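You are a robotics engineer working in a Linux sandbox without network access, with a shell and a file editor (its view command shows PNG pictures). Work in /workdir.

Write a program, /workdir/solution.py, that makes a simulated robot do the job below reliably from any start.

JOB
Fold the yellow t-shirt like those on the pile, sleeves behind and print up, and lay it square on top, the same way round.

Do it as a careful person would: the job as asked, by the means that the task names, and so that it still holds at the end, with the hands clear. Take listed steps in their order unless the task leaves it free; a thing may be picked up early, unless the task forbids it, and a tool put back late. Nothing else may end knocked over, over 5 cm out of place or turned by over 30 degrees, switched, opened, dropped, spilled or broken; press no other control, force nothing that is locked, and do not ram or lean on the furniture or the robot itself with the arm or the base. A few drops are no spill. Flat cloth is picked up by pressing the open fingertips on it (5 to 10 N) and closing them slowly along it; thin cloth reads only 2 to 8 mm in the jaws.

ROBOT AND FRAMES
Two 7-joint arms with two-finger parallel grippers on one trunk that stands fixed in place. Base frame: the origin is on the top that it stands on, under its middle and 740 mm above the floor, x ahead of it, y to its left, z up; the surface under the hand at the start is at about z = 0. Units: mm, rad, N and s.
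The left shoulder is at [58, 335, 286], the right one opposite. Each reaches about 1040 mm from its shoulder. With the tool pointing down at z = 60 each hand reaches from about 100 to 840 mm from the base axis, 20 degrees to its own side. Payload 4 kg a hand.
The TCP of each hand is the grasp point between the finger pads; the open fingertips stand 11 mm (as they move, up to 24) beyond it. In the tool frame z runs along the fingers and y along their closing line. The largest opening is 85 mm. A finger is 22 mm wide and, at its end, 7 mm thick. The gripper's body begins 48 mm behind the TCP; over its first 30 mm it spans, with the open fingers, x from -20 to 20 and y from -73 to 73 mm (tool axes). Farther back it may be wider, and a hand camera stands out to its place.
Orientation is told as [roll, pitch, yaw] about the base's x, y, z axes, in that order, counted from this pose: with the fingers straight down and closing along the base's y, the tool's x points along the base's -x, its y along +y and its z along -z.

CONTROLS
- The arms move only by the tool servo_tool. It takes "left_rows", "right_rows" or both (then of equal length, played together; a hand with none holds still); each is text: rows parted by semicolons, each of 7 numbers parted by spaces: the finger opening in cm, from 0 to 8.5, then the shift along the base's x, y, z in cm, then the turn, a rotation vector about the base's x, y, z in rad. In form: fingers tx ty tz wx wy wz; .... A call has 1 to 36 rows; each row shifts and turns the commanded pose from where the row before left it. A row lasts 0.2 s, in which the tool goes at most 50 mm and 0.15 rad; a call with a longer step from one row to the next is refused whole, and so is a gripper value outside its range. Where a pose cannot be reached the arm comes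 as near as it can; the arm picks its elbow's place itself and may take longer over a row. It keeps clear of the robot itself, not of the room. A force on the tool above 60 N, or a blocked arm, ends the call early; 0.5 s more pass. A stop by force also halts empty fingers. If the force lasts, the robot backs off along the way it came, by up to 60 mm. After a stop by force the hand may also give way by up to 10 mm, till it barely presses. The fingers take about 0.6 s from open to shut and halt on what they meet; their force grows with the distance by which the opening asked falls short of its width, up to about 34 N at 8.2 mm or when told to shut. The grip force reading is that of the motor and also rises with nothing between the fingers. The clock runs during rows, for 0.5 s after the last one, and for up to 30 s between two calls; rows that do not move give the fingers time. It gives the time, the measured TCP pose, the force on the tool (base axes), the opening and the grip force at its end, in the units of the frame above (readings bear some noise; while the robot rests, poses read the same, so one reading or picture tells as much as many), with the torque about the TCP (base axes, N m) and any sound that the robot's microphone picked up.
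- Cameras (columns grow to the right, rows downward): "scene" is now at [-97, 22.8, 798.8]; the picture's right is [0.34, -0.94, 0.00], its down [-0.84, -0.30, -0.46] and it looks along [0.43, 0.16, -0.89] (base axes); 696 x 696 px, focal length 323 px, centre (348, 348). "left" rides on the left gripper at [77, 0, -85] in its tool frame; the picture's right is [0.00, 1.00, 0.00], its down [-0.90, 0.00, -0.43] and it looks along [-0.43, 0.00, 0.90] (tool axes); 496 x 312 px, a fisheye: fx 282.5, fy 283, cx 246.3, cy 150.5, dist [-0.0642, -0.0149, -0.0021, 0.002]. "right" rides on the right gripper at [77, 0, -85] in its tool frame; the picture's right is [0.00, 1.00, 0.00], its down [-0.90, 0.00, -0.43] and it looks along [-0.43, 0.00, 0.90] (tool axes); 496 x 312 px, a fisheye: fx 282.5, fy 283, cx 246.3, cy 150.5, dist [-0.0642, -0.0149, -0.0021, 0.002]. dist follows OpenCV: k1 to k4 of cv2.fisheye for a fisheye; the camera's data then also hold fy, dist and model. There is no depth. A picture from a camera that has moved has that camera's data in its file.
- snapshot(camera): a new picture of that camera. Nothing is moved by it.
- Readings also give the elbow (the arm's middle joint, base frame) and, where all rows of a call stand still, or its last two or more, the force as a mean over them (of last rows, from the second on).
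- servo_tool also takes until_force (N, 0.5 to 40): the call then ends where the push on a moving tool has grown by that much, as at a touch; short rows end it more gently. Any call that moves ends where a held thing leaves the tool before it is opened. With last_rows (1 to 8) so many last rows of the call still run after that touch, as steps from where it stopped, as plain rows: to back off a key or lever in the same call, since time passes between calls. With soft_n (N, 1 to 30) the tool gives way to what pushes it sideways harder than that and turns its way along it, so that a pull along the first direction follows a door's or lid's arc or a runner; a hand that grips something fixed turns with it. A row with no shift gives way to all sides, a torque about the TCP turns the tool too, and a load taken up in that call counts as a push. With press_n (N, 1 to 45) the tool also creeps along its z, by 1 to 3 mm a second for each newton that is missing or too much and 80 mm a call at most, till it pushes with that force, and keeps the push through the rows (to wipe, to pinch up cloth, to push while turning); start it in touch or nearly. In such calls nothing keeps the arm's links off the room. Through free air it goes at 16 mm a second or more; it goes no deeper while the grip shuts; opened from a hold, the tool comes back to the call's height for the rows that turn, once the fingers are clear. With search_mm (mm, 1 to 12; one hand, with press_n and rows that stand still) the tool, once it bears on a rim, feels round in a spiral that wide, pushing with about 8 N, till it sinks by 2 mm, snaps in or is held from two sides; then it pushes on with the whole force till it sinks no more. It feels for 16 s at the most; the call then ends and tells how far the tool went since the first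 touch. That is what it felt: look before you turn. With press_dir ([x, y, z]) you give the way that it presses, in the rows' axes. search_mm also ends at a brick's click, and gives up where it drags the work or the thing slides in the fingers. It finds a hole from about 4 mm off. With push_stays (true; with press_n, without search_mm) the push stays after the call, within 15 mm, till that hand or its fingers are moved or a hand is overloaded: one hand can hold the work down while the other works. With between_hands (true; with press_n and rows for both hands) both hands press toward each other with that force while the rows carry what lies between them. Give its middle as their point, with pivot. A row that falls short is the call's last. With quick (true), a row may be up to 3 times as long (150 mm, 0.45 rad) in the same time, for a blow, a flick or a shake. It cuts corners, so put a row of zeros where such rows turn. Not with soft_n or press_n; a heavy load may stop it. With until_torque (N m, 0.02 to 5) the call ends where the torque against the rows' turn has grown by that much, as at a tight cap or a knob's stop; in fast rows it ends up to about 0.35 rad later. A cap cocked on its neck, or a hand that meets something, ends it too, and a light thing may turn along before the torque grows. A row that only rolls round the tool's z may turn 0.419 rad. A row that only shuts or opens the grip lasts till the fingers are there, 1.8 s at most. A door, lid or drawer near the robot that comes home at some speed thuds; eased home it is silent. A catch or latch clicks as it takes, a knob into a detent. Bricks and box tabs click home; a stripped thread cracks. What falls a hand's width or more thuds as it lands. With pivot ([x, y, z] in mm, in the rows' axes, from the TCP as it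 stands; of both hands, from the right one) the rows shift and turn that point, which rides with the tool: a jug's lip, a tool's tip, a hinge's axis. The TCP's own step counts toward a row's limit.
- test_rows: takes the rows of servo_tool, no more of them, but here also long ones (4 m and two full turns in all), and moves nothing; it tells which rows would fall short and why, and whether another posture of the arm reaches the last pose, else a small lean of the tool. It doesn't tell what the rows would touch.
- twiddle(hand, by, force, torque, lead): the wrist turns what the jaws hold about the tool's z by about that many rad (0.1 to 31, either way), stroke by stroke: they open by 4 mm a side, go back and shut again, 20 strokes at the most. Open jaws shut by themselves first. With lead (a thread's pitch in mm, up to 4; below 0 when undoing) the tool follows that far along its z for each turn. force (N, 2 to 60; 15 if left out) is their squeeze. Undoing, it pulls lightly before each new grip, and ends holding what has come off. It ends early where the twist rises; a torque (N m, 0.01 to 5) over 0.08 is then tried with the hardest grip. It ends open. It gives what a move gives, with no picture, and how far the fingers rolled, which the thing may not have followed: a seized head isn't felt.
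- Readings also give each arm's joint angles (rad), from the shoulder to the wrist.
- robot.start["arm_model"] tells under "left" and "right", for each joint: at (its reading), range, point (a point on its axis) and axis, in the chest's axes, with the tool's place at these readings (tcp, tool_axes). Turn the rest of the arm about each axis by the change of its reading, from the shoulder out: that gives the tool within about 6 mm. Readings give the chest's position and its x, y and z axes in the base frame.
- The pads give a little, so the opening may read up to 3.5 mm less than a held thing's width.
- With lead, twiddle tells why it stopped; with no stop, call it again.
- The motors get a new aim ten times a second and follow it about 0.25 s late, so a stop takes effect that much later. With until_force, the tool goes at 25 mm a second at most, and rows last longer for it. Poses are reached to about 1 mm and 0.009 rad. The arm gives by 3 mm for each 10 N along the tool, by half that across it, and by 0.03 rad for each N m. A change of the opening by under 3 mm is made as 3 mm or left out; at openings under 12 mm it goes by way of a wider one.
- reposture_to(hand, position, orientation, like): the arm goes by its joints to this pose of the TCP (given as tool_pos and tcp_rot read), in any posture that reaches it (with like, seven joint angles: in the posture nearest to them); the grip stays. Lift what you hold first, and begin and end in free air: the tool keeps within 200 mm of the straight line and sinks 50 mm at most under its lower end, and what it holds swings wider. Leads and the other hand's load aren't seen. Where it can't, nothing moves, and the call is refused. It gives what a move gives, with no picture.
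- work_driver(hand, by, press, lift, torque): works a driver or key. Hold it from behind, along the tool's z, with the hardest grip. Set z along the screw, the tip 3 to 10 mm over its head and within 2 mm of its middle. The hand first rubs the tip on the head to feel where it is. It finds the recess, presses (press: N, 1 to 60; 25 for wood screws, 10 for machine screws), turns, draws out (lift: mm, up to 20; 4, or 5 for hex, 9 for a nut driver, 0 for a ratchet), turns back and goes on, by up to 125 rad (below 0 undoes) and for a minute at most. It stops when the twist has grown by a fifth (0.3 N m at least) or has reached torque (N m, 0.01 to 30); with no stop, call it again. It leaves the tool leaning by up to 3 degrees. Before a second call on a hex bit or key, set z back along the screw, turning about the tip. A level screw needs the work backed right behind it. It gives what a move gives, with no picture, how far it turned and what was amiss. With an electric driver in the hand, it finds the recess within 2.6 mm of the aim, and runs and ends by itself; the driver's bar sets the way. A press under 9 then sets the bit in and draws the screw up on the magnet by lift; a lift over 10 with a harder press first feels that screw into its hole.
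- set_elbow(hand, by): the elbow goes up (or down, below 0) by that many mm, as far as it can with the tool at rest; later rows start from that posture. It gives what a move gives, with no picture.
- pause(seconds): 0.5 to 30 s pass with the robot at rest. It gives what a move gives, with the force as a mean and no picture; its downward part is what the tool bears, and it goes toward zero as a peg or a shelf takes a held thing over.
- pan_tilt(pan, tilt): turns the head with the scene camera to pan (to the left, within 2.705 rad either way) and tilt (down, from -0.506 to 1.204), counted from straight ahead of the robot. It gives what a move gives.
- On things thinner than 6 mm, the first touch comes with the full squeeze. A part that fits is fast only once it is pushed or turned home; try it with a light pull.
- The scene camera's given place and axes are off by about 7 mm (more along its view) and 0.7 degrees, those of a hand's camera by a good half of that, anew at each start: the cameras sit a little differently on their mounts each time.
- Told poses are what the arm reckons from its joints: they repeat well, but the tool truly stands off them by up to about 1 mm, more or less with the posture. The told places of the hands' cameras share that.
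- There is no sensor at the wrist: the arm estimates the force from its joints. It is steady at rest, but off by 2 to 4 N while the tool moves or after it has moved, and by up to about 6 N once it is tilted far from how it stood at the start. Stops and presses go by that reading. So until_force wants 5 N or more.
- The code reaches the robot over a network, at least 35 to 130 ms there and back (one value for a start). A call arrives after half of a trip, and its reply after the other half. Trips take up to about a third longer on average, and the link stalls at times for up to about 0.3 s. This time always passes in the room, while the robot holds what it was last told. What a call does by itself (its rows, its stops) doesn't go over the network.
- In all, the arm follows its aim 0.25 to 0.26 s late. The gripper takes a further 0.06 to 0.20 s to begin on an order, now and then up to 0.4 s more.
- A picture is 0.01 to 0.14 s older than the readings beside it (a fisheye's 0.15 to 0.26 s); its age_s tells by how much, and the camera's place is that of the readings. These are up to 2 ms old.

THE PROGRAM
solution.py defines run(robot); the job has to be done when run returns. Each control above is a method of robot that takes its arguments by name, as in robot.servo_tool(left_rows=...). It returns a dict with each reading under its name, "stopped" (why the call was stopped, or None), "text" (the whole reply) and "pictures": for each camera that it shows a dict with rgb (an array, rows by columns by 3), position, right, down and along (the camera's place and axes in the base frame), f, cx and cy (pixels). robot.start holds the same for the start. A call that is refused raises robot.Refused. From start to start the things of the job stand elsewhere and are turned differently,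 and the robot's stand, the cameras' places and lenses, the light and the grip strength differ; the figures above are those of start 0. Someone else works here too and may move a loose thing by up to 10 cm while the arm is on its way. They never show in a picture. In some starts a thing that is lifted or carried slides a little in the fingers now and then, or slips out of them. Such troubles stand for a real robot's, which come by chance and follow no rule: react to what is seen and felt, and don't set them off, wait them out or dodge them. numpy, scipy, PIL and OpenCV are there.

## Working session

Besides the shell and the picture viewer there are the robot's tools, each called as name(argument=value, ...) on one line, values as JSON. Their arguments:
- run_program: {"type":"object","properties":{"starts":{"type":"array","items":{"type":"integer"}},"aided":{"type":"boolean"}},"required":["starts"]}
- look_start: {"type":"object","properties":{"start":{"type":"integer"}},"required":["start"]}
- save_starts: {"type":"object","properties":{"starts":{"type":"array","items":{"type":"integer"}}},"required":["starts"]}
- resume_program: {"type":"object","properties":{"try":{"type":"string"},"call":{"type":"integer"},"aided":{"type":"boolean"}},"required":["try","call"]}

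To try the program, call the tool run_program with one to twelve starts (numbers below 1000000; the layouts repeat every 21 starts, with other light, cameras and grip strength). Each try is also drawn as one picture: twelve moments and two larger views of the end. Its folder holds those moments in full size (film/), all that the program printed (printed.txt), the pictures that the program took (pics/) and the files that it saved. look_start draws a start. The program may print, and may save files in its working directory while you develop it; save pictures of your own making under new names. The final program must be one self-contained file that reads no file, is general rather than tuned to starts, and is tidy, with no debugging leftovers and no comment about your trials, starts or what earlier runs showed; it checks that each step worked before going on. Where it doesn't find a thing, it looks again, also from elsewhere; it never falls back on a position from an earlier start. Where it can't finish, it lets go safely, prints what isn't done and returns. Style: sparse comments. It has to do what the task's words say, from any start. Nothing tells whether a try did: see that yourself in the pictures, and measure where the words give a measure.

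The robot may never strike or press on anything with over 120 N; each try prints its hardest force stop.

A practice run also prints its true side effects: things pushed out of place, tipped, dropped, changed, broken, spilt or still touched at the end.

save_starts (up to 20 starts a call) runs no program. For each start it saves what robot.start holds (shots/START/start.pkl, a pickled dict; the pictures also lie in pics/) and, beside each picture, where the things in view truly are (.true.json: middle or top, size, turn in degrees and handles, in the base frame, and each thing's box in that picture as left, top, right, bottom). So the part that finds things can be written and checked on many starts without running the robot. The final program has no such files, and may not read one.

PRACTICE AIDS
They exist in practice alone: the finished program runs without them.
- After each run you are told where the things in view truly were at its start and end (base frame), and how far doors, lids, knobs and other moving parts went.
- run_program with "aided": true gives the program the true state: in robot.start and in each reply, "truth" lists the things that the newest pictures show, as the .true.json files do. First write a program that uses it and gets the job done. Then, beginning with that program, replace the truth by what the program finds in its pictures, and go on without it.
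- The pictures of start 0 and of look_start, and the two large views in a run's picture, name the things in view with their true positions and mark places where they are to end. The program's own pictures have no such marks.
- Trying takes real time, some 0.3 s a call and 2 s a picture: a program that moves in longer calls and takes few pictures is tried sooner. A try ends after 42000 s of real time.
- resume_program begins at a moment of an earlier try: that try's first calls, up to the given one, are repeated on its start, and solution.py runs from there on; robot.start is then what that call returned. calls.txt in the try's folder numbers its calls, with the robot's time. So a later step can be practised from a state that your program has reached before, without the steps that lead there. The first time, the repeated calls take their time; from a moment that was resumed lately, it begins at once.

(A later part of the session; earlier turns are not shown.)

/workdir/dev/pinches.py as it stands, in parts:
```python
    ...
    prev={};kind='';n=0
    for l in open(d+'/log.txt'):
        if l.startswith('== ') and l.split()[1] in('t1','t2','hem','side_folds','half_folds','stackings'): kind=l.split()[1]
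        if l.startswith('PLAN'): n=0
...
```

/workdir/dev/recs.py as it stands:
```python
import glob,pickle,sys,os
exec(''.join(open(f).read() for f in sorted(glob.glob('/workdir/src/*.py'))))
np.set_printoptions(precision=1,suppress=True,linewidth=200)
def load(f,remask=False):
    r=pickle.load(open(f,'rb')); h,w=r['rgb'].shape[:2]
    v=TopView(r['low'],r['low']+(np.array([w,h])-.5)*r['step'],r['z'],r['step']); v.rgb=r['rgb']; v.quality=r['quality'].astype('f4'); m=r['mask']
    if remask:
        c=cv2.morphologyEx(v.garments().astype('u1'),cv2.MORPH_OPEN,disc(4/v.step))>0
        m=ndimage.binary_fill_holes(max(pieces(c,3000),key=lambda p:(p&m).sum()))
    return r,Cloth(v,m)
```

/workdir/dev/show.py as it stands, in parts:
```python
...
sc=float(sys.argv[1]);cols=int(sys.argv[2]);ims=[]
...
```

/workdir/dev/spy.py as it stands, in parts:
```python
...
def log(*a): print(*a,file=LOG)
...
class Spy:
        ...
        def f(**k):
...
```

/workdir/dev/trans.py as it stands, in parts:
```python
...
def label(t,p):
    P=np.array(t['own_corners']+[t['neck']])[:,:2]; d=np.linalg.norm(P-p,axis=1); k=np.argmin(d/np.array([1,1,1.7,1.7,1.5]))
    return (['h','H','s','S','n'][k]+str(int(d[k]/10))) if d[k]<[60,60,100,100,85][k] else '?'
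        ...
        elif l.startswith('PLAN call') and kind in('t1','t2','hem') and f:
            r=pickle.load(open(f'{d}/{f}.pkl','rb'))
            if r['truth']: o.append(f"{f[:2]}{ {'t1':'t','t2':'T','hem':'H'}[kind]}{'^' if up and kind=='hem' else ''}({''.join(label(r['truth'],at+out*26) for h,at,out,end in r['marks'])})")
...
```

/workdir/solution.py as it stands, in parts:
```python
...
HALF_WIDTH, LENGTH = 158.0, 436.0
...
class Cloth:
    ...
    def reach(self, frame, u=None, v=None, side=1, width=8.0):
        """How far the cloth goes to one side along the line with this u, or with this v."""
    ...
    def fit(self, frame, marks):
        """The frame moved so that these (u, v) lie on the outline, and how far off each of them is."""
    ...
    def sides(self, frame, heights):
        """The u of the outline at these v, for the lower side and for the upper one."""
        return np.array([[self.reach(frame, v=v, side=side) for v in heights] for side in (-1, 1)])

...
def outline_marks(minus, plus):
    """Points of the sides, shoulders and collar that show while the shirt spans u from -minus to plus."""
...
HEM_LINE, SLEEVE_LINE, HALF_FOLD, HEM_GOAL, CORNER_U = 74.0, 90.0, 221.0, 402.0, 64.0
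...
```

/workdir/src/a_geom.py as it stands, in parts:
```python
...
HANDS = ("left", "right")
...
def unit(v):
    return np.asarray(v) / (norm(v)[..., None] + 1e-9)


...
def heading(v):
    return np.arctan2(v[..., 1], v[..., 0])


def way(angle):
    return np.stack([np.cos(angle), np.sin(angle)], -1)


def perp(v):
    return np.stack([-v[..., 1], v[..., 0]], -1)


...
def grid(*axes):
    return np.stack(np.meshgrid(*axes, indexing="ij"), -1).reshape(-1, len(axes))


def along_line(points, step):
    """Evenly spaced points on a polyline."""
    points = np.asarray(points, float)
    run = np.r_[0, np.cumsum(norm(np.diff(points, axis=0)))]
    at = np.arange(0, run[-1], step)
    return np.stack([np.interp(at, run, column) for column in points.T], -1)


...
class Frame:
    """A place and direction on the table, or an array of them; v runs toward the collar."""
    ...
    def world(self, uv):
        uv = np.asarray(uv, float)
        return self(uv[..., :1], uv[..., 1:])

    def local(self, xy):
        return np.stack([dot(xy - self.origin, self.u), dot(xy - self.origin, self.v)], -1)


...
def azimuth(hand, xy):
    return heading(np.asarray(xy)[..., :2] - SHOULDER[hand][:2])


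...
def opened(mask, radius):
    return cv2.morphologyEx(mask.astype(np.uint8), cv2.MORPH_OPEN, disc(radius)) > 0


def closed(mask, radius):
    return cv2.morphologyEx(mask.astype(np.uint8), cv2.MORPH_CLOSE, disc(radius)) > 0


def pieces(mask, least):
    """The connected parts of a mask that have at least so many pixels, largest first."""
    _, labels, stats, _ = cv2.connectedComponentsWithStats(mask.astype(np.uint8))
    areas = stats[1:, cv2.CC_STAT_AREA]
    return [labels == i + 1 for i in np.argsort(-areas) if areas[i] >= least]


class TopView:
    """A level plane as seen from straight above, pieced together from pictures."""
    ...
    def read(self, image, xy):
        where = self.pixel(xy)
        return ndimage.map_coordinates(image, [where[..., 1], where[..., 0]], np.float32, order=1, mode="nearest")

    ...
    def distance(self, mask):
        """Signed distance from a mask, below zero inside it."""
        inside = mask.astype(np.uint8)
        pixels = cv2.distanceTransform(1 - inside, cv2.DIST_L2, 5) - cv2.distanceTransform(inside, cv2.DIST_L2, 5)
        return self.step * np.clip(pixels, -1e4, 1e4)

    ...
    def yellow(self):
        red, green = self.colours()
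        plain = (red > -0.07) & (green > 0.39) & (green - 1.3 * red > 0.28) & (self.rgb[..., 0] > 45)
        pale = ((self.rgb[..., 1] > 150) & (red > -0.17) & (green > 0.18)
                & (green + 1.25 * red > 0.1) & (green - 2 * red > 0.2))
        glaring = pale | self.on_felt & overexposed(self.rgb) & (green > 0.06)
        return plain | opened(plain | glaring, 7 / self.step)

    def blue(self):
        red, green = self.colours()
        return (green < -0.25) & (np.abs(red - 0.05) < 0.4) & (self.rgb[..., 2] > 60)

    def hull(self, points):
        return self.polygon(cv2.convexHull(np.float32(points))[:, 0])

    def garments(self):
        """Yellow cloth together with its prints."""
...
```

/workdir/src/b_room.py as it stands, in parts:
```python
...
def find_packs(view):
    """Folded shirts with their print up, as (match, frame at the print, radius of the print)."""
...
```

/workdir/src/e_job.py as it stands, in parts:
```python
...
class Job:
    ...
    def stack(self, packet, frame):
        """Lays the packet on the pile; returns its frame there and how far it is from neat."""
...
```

```bash
cd /workdir && cat dev/pinches.py; cat > /tmp/g.py <<'E'
exec(open('/workdir/dev/recs.py').read())
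import re
rows=[]
for d in sorted(glob.glob(f'/workdir/runs/{sys.argv[1]}*')):
    L=open(d+'/log.txt').read().split('\n'); kind=None
    for i,l in enumerate(L):
        if l.startswith('SHIRT'): f=l.split()[1]
        if l.startswith('=='): kind=l.split()[1]; first=True
        if kind=='half_folds' and ' 10p ' in l and first:
            first=False; r,c=load(f'{d}/{f}.pkl'); M={m[0][0]:m for m in r['marks'][-2:]}
            for h,p,y,le,w in re.findall(r' ([lr]):\[([^\]]*)\] y(\S+).*? l\[([^\]]*)\] el\d+ w(\S+)',l):
                p=np.array(p.split(),float); le=np.array(le.split(),float); _,at,out,_=M[h]; side=unit(at-M['lr'[h=='l']][1]); yaw=float(y)+azimuth(HANDS[h=='r'],p)
                o=perp(way(yaw)); o=o*np.sign(o@out); later=[re.search(rf' {h}:.*? w(\S+)',x) for x in L[i+1:i+6] if ' 10p ' in x]
                t=np.array(r['truth']['own_corners'])[:2]
                rows.append((float(w),f"{d[-3:]}/{f[:2]}{h} w{w} lean{-le@side:+.1f} tilt{-le@o:+.2f} skew{np.arcsin(o@side):+.1f} z{p[2]:.0f} hem{np.sort((t[:,:2]-at)@out).round()} {[m.group(1) for m in later if m]}"))
rows.sort()
for a,b in zip(rows[:len(rows)//2],rows[len(rows)//2:]): print(a[1].replace("'",'').ljust(78),b[1][:-3])
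E
python3 /tmp/g.py '02[014]'
```

```text
import sys,re,glob,numpy as np
R=[]
pat=r'([lr]):\[([^\]]*)\] y(\S+) q7 \S+ l\[([^\]]*)\] el\d+ w(\S+) F(\d+)'
for d in glob.glob(f'/workdir/runs/{sys.argv[1]}_start*'):
    prev={};kind='';n=0
    for l in open(d+'/log.txt'):
        if l.startswith('== ') and l.split()[1] in('t1','t2','hem','side_folds','half_folds','stackings'): kind=l.split()[1]
        if l.startswith('PLAN'): n=0
        if not l.startswith('  ['): continue
        cur={m[0]:(np.array(m[1].split(),float),float(m[2]),np.array(m[3].split(),float),float(m[4]),float(m[5])) for m in re.findall(pat,l)}
        if re.search(r' \d+p ',l):
            for h,(p,y,le,w,F) in cur.items():
                if w>20: continue
                inw=p[:2]-prev[h][0][:2]; yaw=y+np.arctan2(p[1]-(330 if h=='l' else -330),p[0]-60); c=np.array([-np.sin(yaw),np.cos(yaw)]); c*=np.sign(c@inw)
                R.append((d.split('start')[1],l.split()[0],kind,h,n,le@c,abs(le@[c[1],-c[0]]),prev[h][0][2],p[2],F,w,np.linalg.norm(inw),*p[:2]))
            n+=1
        prev.update(cur)
A=np.array([r[4:] for r in R]); first=A[:,0]==0; weak=A[:,6]<1.85
print('n',first.sum(),'weak',(weak&first).sum(),'retries',(~first).sum(),(weak&~first).sum())
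print('tip(+ = pointing inward, outer finger low) rows; along cols')
for lo,hi in((-2,-.45),(-.45,-.25),(-.25,-.08),(-.08,.08),(.08,.25),(.25,.45),(.45,2)):
    print(f'{lo:5}..{hi:5}',*[f"{(m&weak).sum():2}/{m.sum():3}" for a,b in((0,.15),(.15,.35),(.35,2)) for m in [first&(A[:,1]>=lo)&(A[:,1]<hi)&(A[:,2]>=a)&(A[:,2]<b)]])
for k in sorted({r[2] for r in R}): m=first&np.array([r[2]==k for r in R]); print(k,(m&weak).sum(),m.sum(),end='; ')
print()
if len(sys.argv)>2:
  for r in R:
    if r[10]<1.85 and r[4]==0: print(*r[:4],'tip %.2f al %.2f z %d>%d F%d w%.1f sh%d'%r[5:12],'@%d,%d'%r[12:])
if len(sys.argv)>2:
  for name,col in (('z0',3),('z',4),('F',5),('shift',7)):
    q=np.percentile(A[first,col],[0,20,40,60,80,100]); print(name,*[f"{a:.0f}..{b:.0f}:{(m&weak).sum()}/{m.sum()}" for a,b in zip(q,q[1:]) for m in [first&(A[:,col]>=a)&(A[:,col]<=b)]])
  print('w hist',np.histogram(A[first,6],[-1,.5,1,1.5,1.85,2.5,3.5,4.5,6,8,20])[0])
175/09l w0.0 lean+0.2 tilt-0.01 skew+0.0 z6 hem[1. 7.] [3.5]                   208/08l w2.4 lean+0.1 tilt-0.01 skew-0.1 z3 hem[13. 16.]
175/09r w0.0 lean+0.3 tilt-0.03 skew+1.2 z10 hem[-1.  5.] [0.0, 2.4]           208/08r w2.4 lean+0.3 tilt-0.00 skew-0.0 z4 hem[10. 13.]
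189/07l w0.0 lean+0.4 tilt+0.02 skew+0.0 z4 hem[7. 9.] [0.8, 1.7]              213/07r w2.4 lean+0.6 tilt+0.20 skew+0.3 z7 hem[21. 26.]
202/09r w0.0 lean+0.6 tilt-0.03 skew+0.1 z6 hem[ 9. 10.] [0.0, 3.1]            213/25l w2.4 lean+0.6 tilt+0.20 skew+0.4 z6 hem[ 2. 11.]
202/16r w0.0 lean+0.7 tilt-0.05 skew+0.2 z7 hem[-6.  6.] [0.0, 2.1]            173/09r w2.5 lean+0.5 tilt-0.01 skew+0.4 z9 hem[-4.  4.]
215/07r w0.0 lean+0.6 tilt+0.21 skew+0.3 z8 hem[ 5. 10.] [1.9]                 189/17l w2.5 lean+0.0 tilt+0.00 skew+0.1 z4 hem[20. 25.]
216/09r w0.0 lean+0.6 tilt+0.18 skew+0.3 z7 hem[ 6. 16.] [0.0, 1.2]            222/09l w2.5 lean+0.2 tilt+0.18 skew+0.1 z3 hem[-1. 12.]
224/07r w0.0 lean+0.5 tilt+0.17 skew-0.1 z6 hem[12. 24.] [1.4, 1.4]            224/07l w2.5 lean+0.0 tilt+0.14 skew+0.0 z3 hem[ 6. 18.]
227/17l w0.0 lean+0.4 tilt+0.18 skew+0.4 z6 hem[ 3. 16.] [0.0, 0.4]            227/07l w2.5 lean+0.1 tilt+0.18 skew+0.0 z3 hem[11. 11.]
169/10r w1.5 lean+0.3 tilt-0.06 skew+0.1 z5 hem[ 5. 11.] [2.2]                 227/17r w2.5 lean+0.1 tilt+0.16 skew-0.1 z3 hem[ 9. 22.]
184/19l w1.5 lean+0.1 tilt+0.04 skew+0.1 z5 hem[-7.  8.] [3.6]                 177/09r w2.7 lean-0.5 tilt-0.01 skew-0.7 z9 hem[-3.  7.]
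215/07l w1.5 lean+0.3 tilt+0.16 skew+0.4 z3 hem[2. 6.] [1.9]                   197/08l w2.7 lean+0.1 tilt-0.04 skew-0.0 z3 hem[17. 24.]
225/10l w1.5 lean+0.6 tilt+0.16 skew+0.1 z6 hem[ 4. 10.] [2.0]                 200/07l w2.7 lean-0.2 tilt+0.05 skew+0.0 z6 hem[ 9. 19.]
204/07l w1.6 lean+0.4 tilt+0.04 skew+0.1 z4 hem[2. 2.] [0.8, 0.0]              205/10l w2.7 lean-0.1 tilt+0.02 skew-0.4 z4 hem[16. 19.]
206/07r w1.6 lean+0.4 tilt+0.02 skew-0.0 z5 hem[1. 8.] [2.4]                   172/09r w2.9 lean+0.2 tilt+0.04 skew-0.0 z4 hem[18. 22.]
210/07r w1.6 lean+0.2 tilt+0.22 skew-0.0 z4 hem[-1. 10.] [2.4]                 187/08l w2.9 lean+0.5 tilt-0.03 skew-0.1 z8 hem[23. 25.]
218/08l w1.6 lean+0.1 tilt+0.18 skew+0.3 z3 hem[2. 8.] [2.8]                   193/09l w2.9 lean-0.1 tilt+0.06 skew-0.4 z3 hem[15. 20.]
221/08l w1.6 lean+0.1 tilt+0.22 skew+0.0 z2 hem[-2.  8.] [2.0]                 199/08l w2.9 lean+0.1 tilt+0.02 skew+0.1 z3 hem[13. 17.]
221/08r w1.6 lean+0.1 tilt+0.17 skew-0.0 z3 hem[ 5. 15.] [2.0]                 188/09l w3.0 lean-0.1 tilt+0.03 skew-0.7 z4 hem[4. 5.]
220/09r w1.7 lean+0.3 tilt+0.16 skew+0.0 z4 hem[14. 17.] [1.7, 2.8]            205/10r w3.0 lean+0.4 tilt+0.03 skew-0.0 z5 hem[16. 20.]
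169/10l w1.9 lean+0.1 tilt+0.03 skew-0.1 z4 hem[21. 26.] []                    168/12l w3.1 lean+0.0 tilt+0.00 skew+0.1 z4 hem[14. 15.]
177/09l w1.9 lean+0.9 tilt-0.06 skew-0.1 z11 hem[ 0. 10.] []                   173/09l w3.1 lean+0.1 tilt+0.03 skew-0.0 z2 hem[ 2. 11.]
193/09r w1.9 lean+0.1 tilt+0.03 skew+0.0 z3 hem[12. 17.] []                    227/07r w3.2 lean+0.6 tilt+0.26 skew-0.0 z7 hem[16. 17.]
189/07r w2.0 lean+0.0 tilt+0.00 skew-0.0 z4 hem[13. 16.] []                    229/10l w3.2 lean+0.2 tilt+0.21 skew+0.0 z4 hem[16. 18.]
189/17r w2.0 lean+0.4 tilt+0.03 skew-0.0 z6 hem[27. 31.] []                    180/10l w3.3 lean+0.2 tilt-0.04 skew-0.0 z3 hem[14. 21.]
203/07l w2.0 lean-0.2 tilt+0.02 skew-0.4 z5 hem[17. 21.] []                    184/09r w3.3 lean+0.5 tilt-0.02 skew+0.3 z6 hem[12. 15.]
210/07l w2.0 lean+0.4 tilt+0.22 skew+0.0 z6 hem[ 1. 12.] []                    180/10r w3.6 lean-0.1 tilt+0.03 skew-0.0 z4 hem[16. 24.]
213/25r w2.0 lean+0.0 tilt+0.22 skew-0.0 z2 hem[ 9. 18.] []                    200/07r w3.6 lean+0.4 tilt-0.03 skew-0.1 z6 hem[12. 22.]
216/09l w2.0 lean+0.1 tilt+0.17 skew-0.0 z2 hem[ 5. 15.] []                    204/07r w3.6 lean+0.4 tilt-0.04 skew-0.1 z7 hem[14. 15.]
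218/08r w2.0 lean-0.1 tilt+0.21 skew-0.0 z3 hem[ 5. 11.] []                    170/09l w4.1 lean+0.5 tilt-0.04 skew-0.1 z9 hem[13. 15.]
225/10r w2.0 lean+0.1 tilt+0.19 skew-0.1 z3 hem[12. 18.] []                    171/09r w4.4 lean+0.1 tilt-0.05 skew-0.0 z4 hem[10. 17.]
202/16l w2.1 lean+0.0 tilt+0.00 skew-0.1 z3 hem[11. 23.] []                    184/09l w4.5 lean+0.0 tilt+0.00 skew+0.0 z4 hem[ 8. 11.]
222/09r w2.1 lean-0.1 tilt+0.20 skew-0.1 z3 hem[ 7. 20.] []                    199/08r w4.8 lean+0.1 tilt-0.03 skew-0.1 z4 hem[25. 29.]
168/12r w2.3 lean+0.4 tilt+0.03 skew+0.0 z6 hem[16. 17.] []                    220/09l w4.8 lean+0.0 tilt+0.14 skew-0.0 z4 hem[15. 19.]
188/09r w2.3 lean+0.1 tilt+0.03 skew-0.0 z5 hem[8. 9.] []                      170/09r w6.4 lean-0.4 tilt-0.01 skew-1.1 z11 hem[6. 8.]
202/09l w2.3 lean+0.1 tilt-0.06 skew-0.1 z4 hem[23. 24.] []                    177/18l w6.5 lean+0.1 tilt+0.01 skew-0.1 z5 hem[25. 35.]
171/09l w2.4 lean+0.3 tilt-0.02 skew+0.4 z6 hem[11. 19.] []                    172/09l w7.2 lean+0.1 tilt+0.03 skew+0.0 z5 hem[17. 20.]
184/19r w2.4 lean+0.2 tilt+0.02 skew-0.1 z4 hem[ 8. 22.] []                    177/18r w7.2 lean+0.3 tilt-0.02 skew+0.1 z6 hem[13. 23.]
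197/08r w2.4 lean+0.0 tilt+0.00 skew+0.0 z4 hem[12. 19.] []                    229/10r w7.2 lean+0.5 tilt+0.19 skew-0.1 z7 hem[21. 22.]
203/07r w2.4 lean+0.4 tilt+0.01 skew+0.0 z4 hem[12. 17.] []                    213/07l w7.6 lean+0.1 tilt+0.23 skew-0.3 z4 hem[15. 20.]
206/07l w2.4 lean+0.0 tilt+0.00 skew-0.1 z4 hem[ 3. 10.] []                    187/08r w7.7 lean-0.4 tilt+0.02 skew+0.0 z7 hem[17. 18.]
```

```bash
cd /workdir && cat > /tmp/c.py <<'E'
exec(open('/workdir/dev/recs.py').read())
def view_of(f):
    r=pickle.load(open(f,'rb')); h,w=r['rgb'].shape[:2]
    v=TopView(r['low'],r['low']+(np.array([w,h])-.5)*r['step'],r['z'],r['step']); v.rgb=r['rgb']; v.quality=r['quality'].astype('f4'); return r,v
def seams(v):
    g=np.log(v.rgb.astype('f4').sum(-1)+10); return np.clip(cv2.GaussianBlur(g,(0,0),3)-cv2.GaussianBlur(g,(0,0),1),-.03,.03)
U,V=np.meshgrid(np.arange(-110,110.),np.arange(170,-90.,-1)); UV=np.stack([U,V],-1)
if __name__=='__main__':
  A=[];B=[]
  for f in sorted(glob.glob('/workdir/runs/02[014]*/01_pile.pkl')):
    r,v=view_of(f); P=find_packs(v)
    if P: A.append(v.read(seams(v),P[0][1].world(UV)))
  for f in sorted(glob.glob('/workdir/runs/02[014]*/*_end.pkl')):
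    r,v=view_of(f); P=find_packs(v)
    if P: o=P[0][1].origin; B.append(v.read(seams(v),Frame(o,heading(np.array(r['truth']['neck'][:2])-o)).world(UV)))
  im=np.hstack([np.mean(A,0)*2,np.mean(B,0)*3,B[0],B[5]]); im=np.clip(128-im*4000,0,255).astype('u1'); im=cv2.resize(im,None,fx=2,fy=2)
  for k in range(0,520,40): im[k,::8]=255
  cv2.imwrite('/workdir/v/a.png',im); M=np.mean(A,0)
  for u in (0,15,30,40,50,58): col=M[:110,110+u]+M[:110,110-u]; print(u,[170-i for i in range(1,109) if col[i]>col[i-1] and col[i]>col[i+1] and col[i]>.004])
E
python3 /tmp/c.py
```

```text
0 [137, 118, 91, 76, 63]
15 [137, 119, 91, 79]
30 [139, 122, 86, 70]
40 [144, 126, 97, 74]
50 [145, 114, 83]
58 [165, 141, 120, 91, 80]
```

View /workdir/v/a.png

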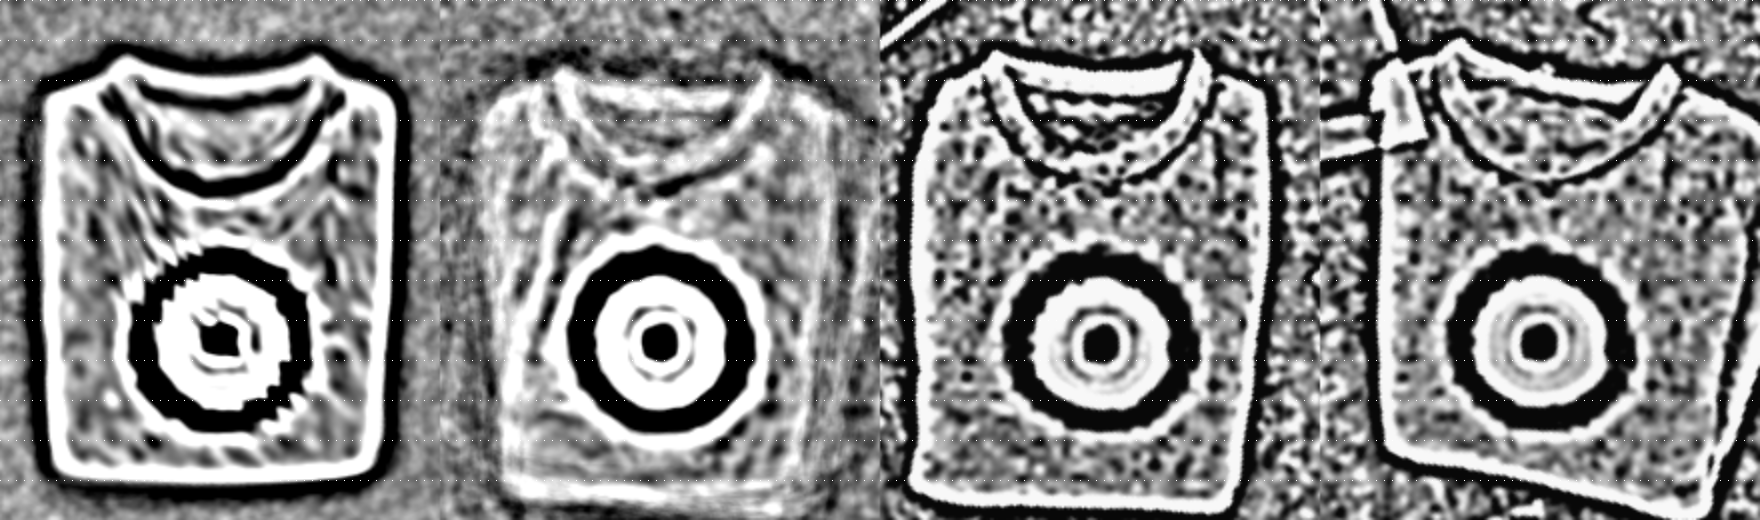

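```bash
cd /workdir && cat > /tmp/c2.py <<'E'
__name__='x'; exec(open('/tmp/c.py').read())
half=np.vstack([along_line([(1,77),(16,79),(31,87),(42,98),(51,113),(57,127)],3),along_line([(1,119),(32,123)],4)]); SEAM=np.vstack([half,half*(-1,1)])
E=[]
for f in sorted(glob.glob('/workdir/runs/02[014]*/*_end.pkl')):
    r,v=view_of(f); P=find_packs(v)
    if not P or os.path.exists(f[:-10]+f'{int(f[-10:-8])+1:02d}_end.pkl'): continue
    o=P[0][1].origin; pile=Frame(*r['frame']); s=seams(v)*opened(v.yellow(),1)*(v.distance(v.garments())<-2)
    a,du,dv=grid(np.arange(-.4,.41,.02),np.arange(-8,9,2.),np.arange(-12,13,1.5)).T
    F=Frame(o,pile.angle+a[:,None]); sc=v.read(s,F.world(SEAM+np.c_[du,dv][:,None])).mean(1); k=sc.argmax(); n=Frame(o,pile.angle+a[k])(du[k],128+dv[k])
    ring=max(pieces(closed(v.blue(),4),500),key=lambda m:m.sum()); hull=cv2.convexHull(v.xy[ring])[:,0]; w=np.ptp(hull@way(np.arange(0,3.14,.1)).T,axis=0)
    e=pile.local(n)-pile.local(np.array(r['truth']['neck'][:2])); E.append(e)
    print(f[-14:-8],f'{sc[k]*1000:.0f}',pile.local(n).round(),'err',e.round(),f'ang {a[k]:.2f} ring {w.min():.0f}-{w.max():.0f} {w.min()/w.max():.2f}')
print(np.median(E,0),np.median(np.abs(E),0))
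E
python3 /tmp/c2.py | sed 's/  */ /g; s/\[ /[/g; s/\.\([] ]\)/\1/g' | paste - -; python3 dev/show.py -0.8 7 runs/024_start{210/10,213/10,213/27,215/09,216/11,218/11,220/12,221/11,222/12,225/13,227/09,229/13}_end.pkl
```

```text
169/12 23 [0 142] err [-1 -9] ang 0.02 ring 91-98 0.93	170/11 20 [-2 130] err [2 -8] ang -0.04 ring 90-94 0.96
171/11 13 [4 133] err [-4 4] ang -0.02 ring 90-95 0.95	173/11 11 [-2 136] err [-0 -6] ang -0.06 ring 91-95 0.96
175/11 12 [0 139] err [-2 9] ang 0.00 ring 93-98 0.95	177/11 17 [-41 131] err [3 -3] ang -0.12 ring 89-96 0.93
177/20 11 [-18 129] err [7 1] ang -0.12 ring 92-96 0.97	180/12 10 [-16 137] err [-9 2] ang -0.10 ring 89-96 0.93
184/11 14 [-40 111] err [-10 -10] ang -0.10 ring 89-96 0.93	184/21 8 [-25 132] err [-8 -5] ang -0.12 ring 93-98 0.95
188/11 13 [-7 127] err [-4 -6] ang 0.08 ring 89-94 0.95	189/20 12 [-10 151] err [-8 11] ang -0.14 ring 94-100 0.93
193/11 8 [15 152] err [-7 3] ang 0.00 ring 94-98 0.96	197/10 2 [-26 8] err [-12 -133] ang -0.10 ring 83-93 0.89
199/11 17 [-43 122] err [2 -10] ang -0.16 ring 90-93 0.96	202/11 7 [21 147] err [14 8] ang 0.08 ring 97-99 0.98
203/09 24 [3 130] err [-6 -7] ang 0.08 ring 91-99 0.91	205/13 15 [6 131] err [6 -2] ang -0.12 ring 92-98 0.94
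206/10 21 [27 124] err [-5 -8] ang 0.04 ring 89-93 0.96	208/11 20 [-34 145] err [1 -5] ang -0.14 ring 91-98 0.94
210/10 9 [-1 140] err [-4 -14] ang 0.06 ring 88-99 0.89	213/10 12 [-48 134] err [2 -2] ang -0.20 ring 88-96 0.91
213/27 11 [4 154] err [3 -1] ang 0.04 ring 79-88 0.90	215/09 8 [31 181] err [17 44] ang 0.06 ring 71-90 0.79
218/11 12 [-14 149] err [-15 7] ang -0.02 ring 87-95 0.92	220/12 7 [5 152] err [12 2] ang -0.02 ring 89-98 0.91
221/11 7 [9 124] err [5 -7] ang 0.14 ring 80-89 0.90	222/12 12 [-23 136] err [10 0] ang -0.08 ring 84-93 0.91
225/13 8 [-47 137] err [-8 -0] ang -0.20 ring 83-96 0.86	229/13 14 [-29 145] err [7 3] ang -0.08 ring 90-94 0.96
[-0.6 -2.1] [6 6.2]	
```

View /workdir/v/a.png

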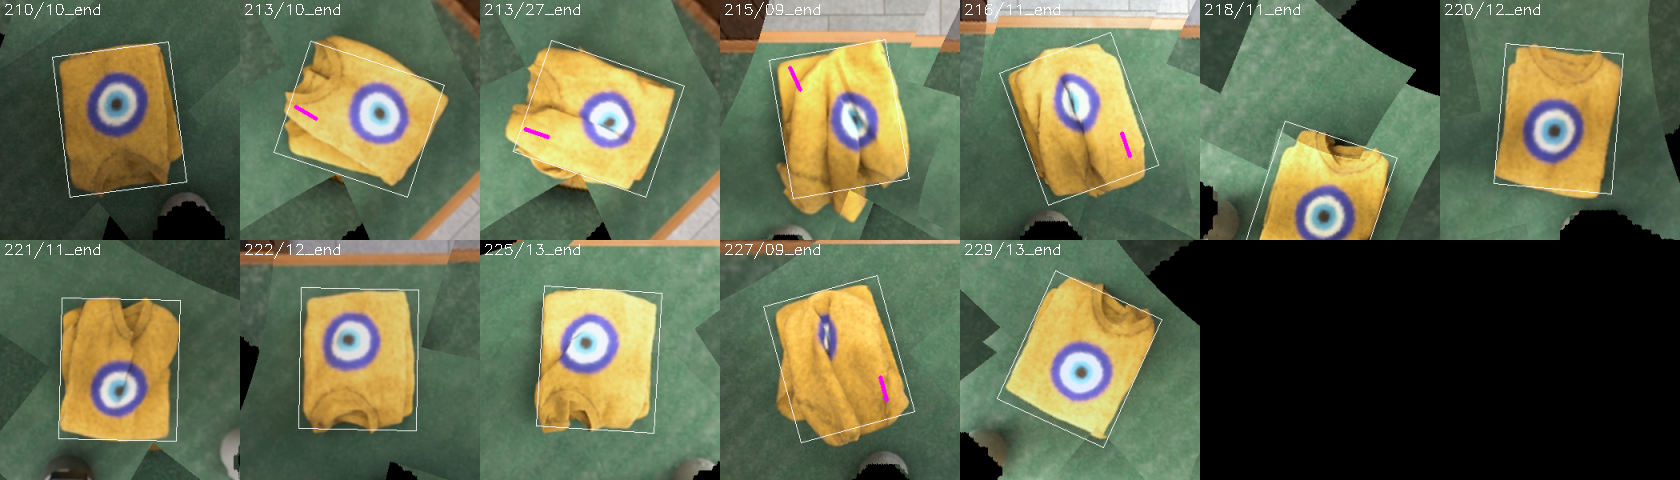

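```bash
cd /workdir && cat > dev/crease.py <<'E'
exec(open('/workdir/dev/recs.py').read())
import re
Z=[]
for d in sorted(glob.glob(f'/workdir/runs/{sys.argv[1]}*')):
    L=open(d+'/log.txt').read().split('\n'); f=None; line=eval(re.search(r'HEM_LINE, SLEEVE_LINE.*= (.*)',open(d+'/solution.py').read()).group(1))[:2]
    for i,l in enumerate(L):
        if l.startswith('SHIRT'): f=int(l.split()[1][:2])
        if l.startswith('HANG shut'):
          try:
            R=[load(f'{d}/{f-k:02d}_shirt.pkl') for k in (3,2,1)]
            r,c=R[0]; t=r['truth']; h=np.array(t['own_corners'])[:2,:2].mean(0); f0,_=c.fit(Frame(h,heading(np.array(t['neck'][:2])-h)),outline_marks(HALF_WIDTH,HALF_WIDTH))
            f1,_=R[1][1].fit(f0,outline_marks(85,HALF_WIDTH)); hs=np.array([45,220,305,380]); aim=np.interp(hs,(20,305),line)
            neck=f1.local(np.array(R[2][0]['truth']['neck'][:2]))[0]; s=R[2][1].sides(f1,hs)-neck*hs/423
            for k,(fr,side) in enumerate(((f0,-1),(f1,1))):
                Z.append([k,side*R[k][1].reach(fr,v=305,side=side),side*R[k][1].reach(fr,v=210,side=side),*(side*s[k]-aim)])
          except Setback: pass
Z=np.array(Z)
for j in range(3,7):
    X=np.c_[np.ones(len(Z)),Z[:,0],Z[:,1]-205,Z[:,2]-160]; c=np.linalg.lstsq(X,Z[:,j],rcond=None)[0]; print(hs[j-3],c.round(2).tolist(),Z[:,j].std().round(1),(Z[:,j]-X@c).std().round(1))
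print(Z.mean(0),Z.std(0))
E
python3 dev/crease.py '02[014]'
```

```text
45 [7.05, -4.25, -0.0, 0.03] 6.4 6.0
220 [0.96, -0.96, -0.04, 0.01] 7.7 7.6
305 [-2.56, -1.34, -0.09, 0.27] 8.9 8.6
380 [-0.18, -1.83, -0.14, 0.13] 10.0 9.6
[  0.5 210.8 161.6   5.    0.2  -3.3  -1.7] [ 0.5 20.7  2.9  6.4  7.7  8.9 10. ]
```

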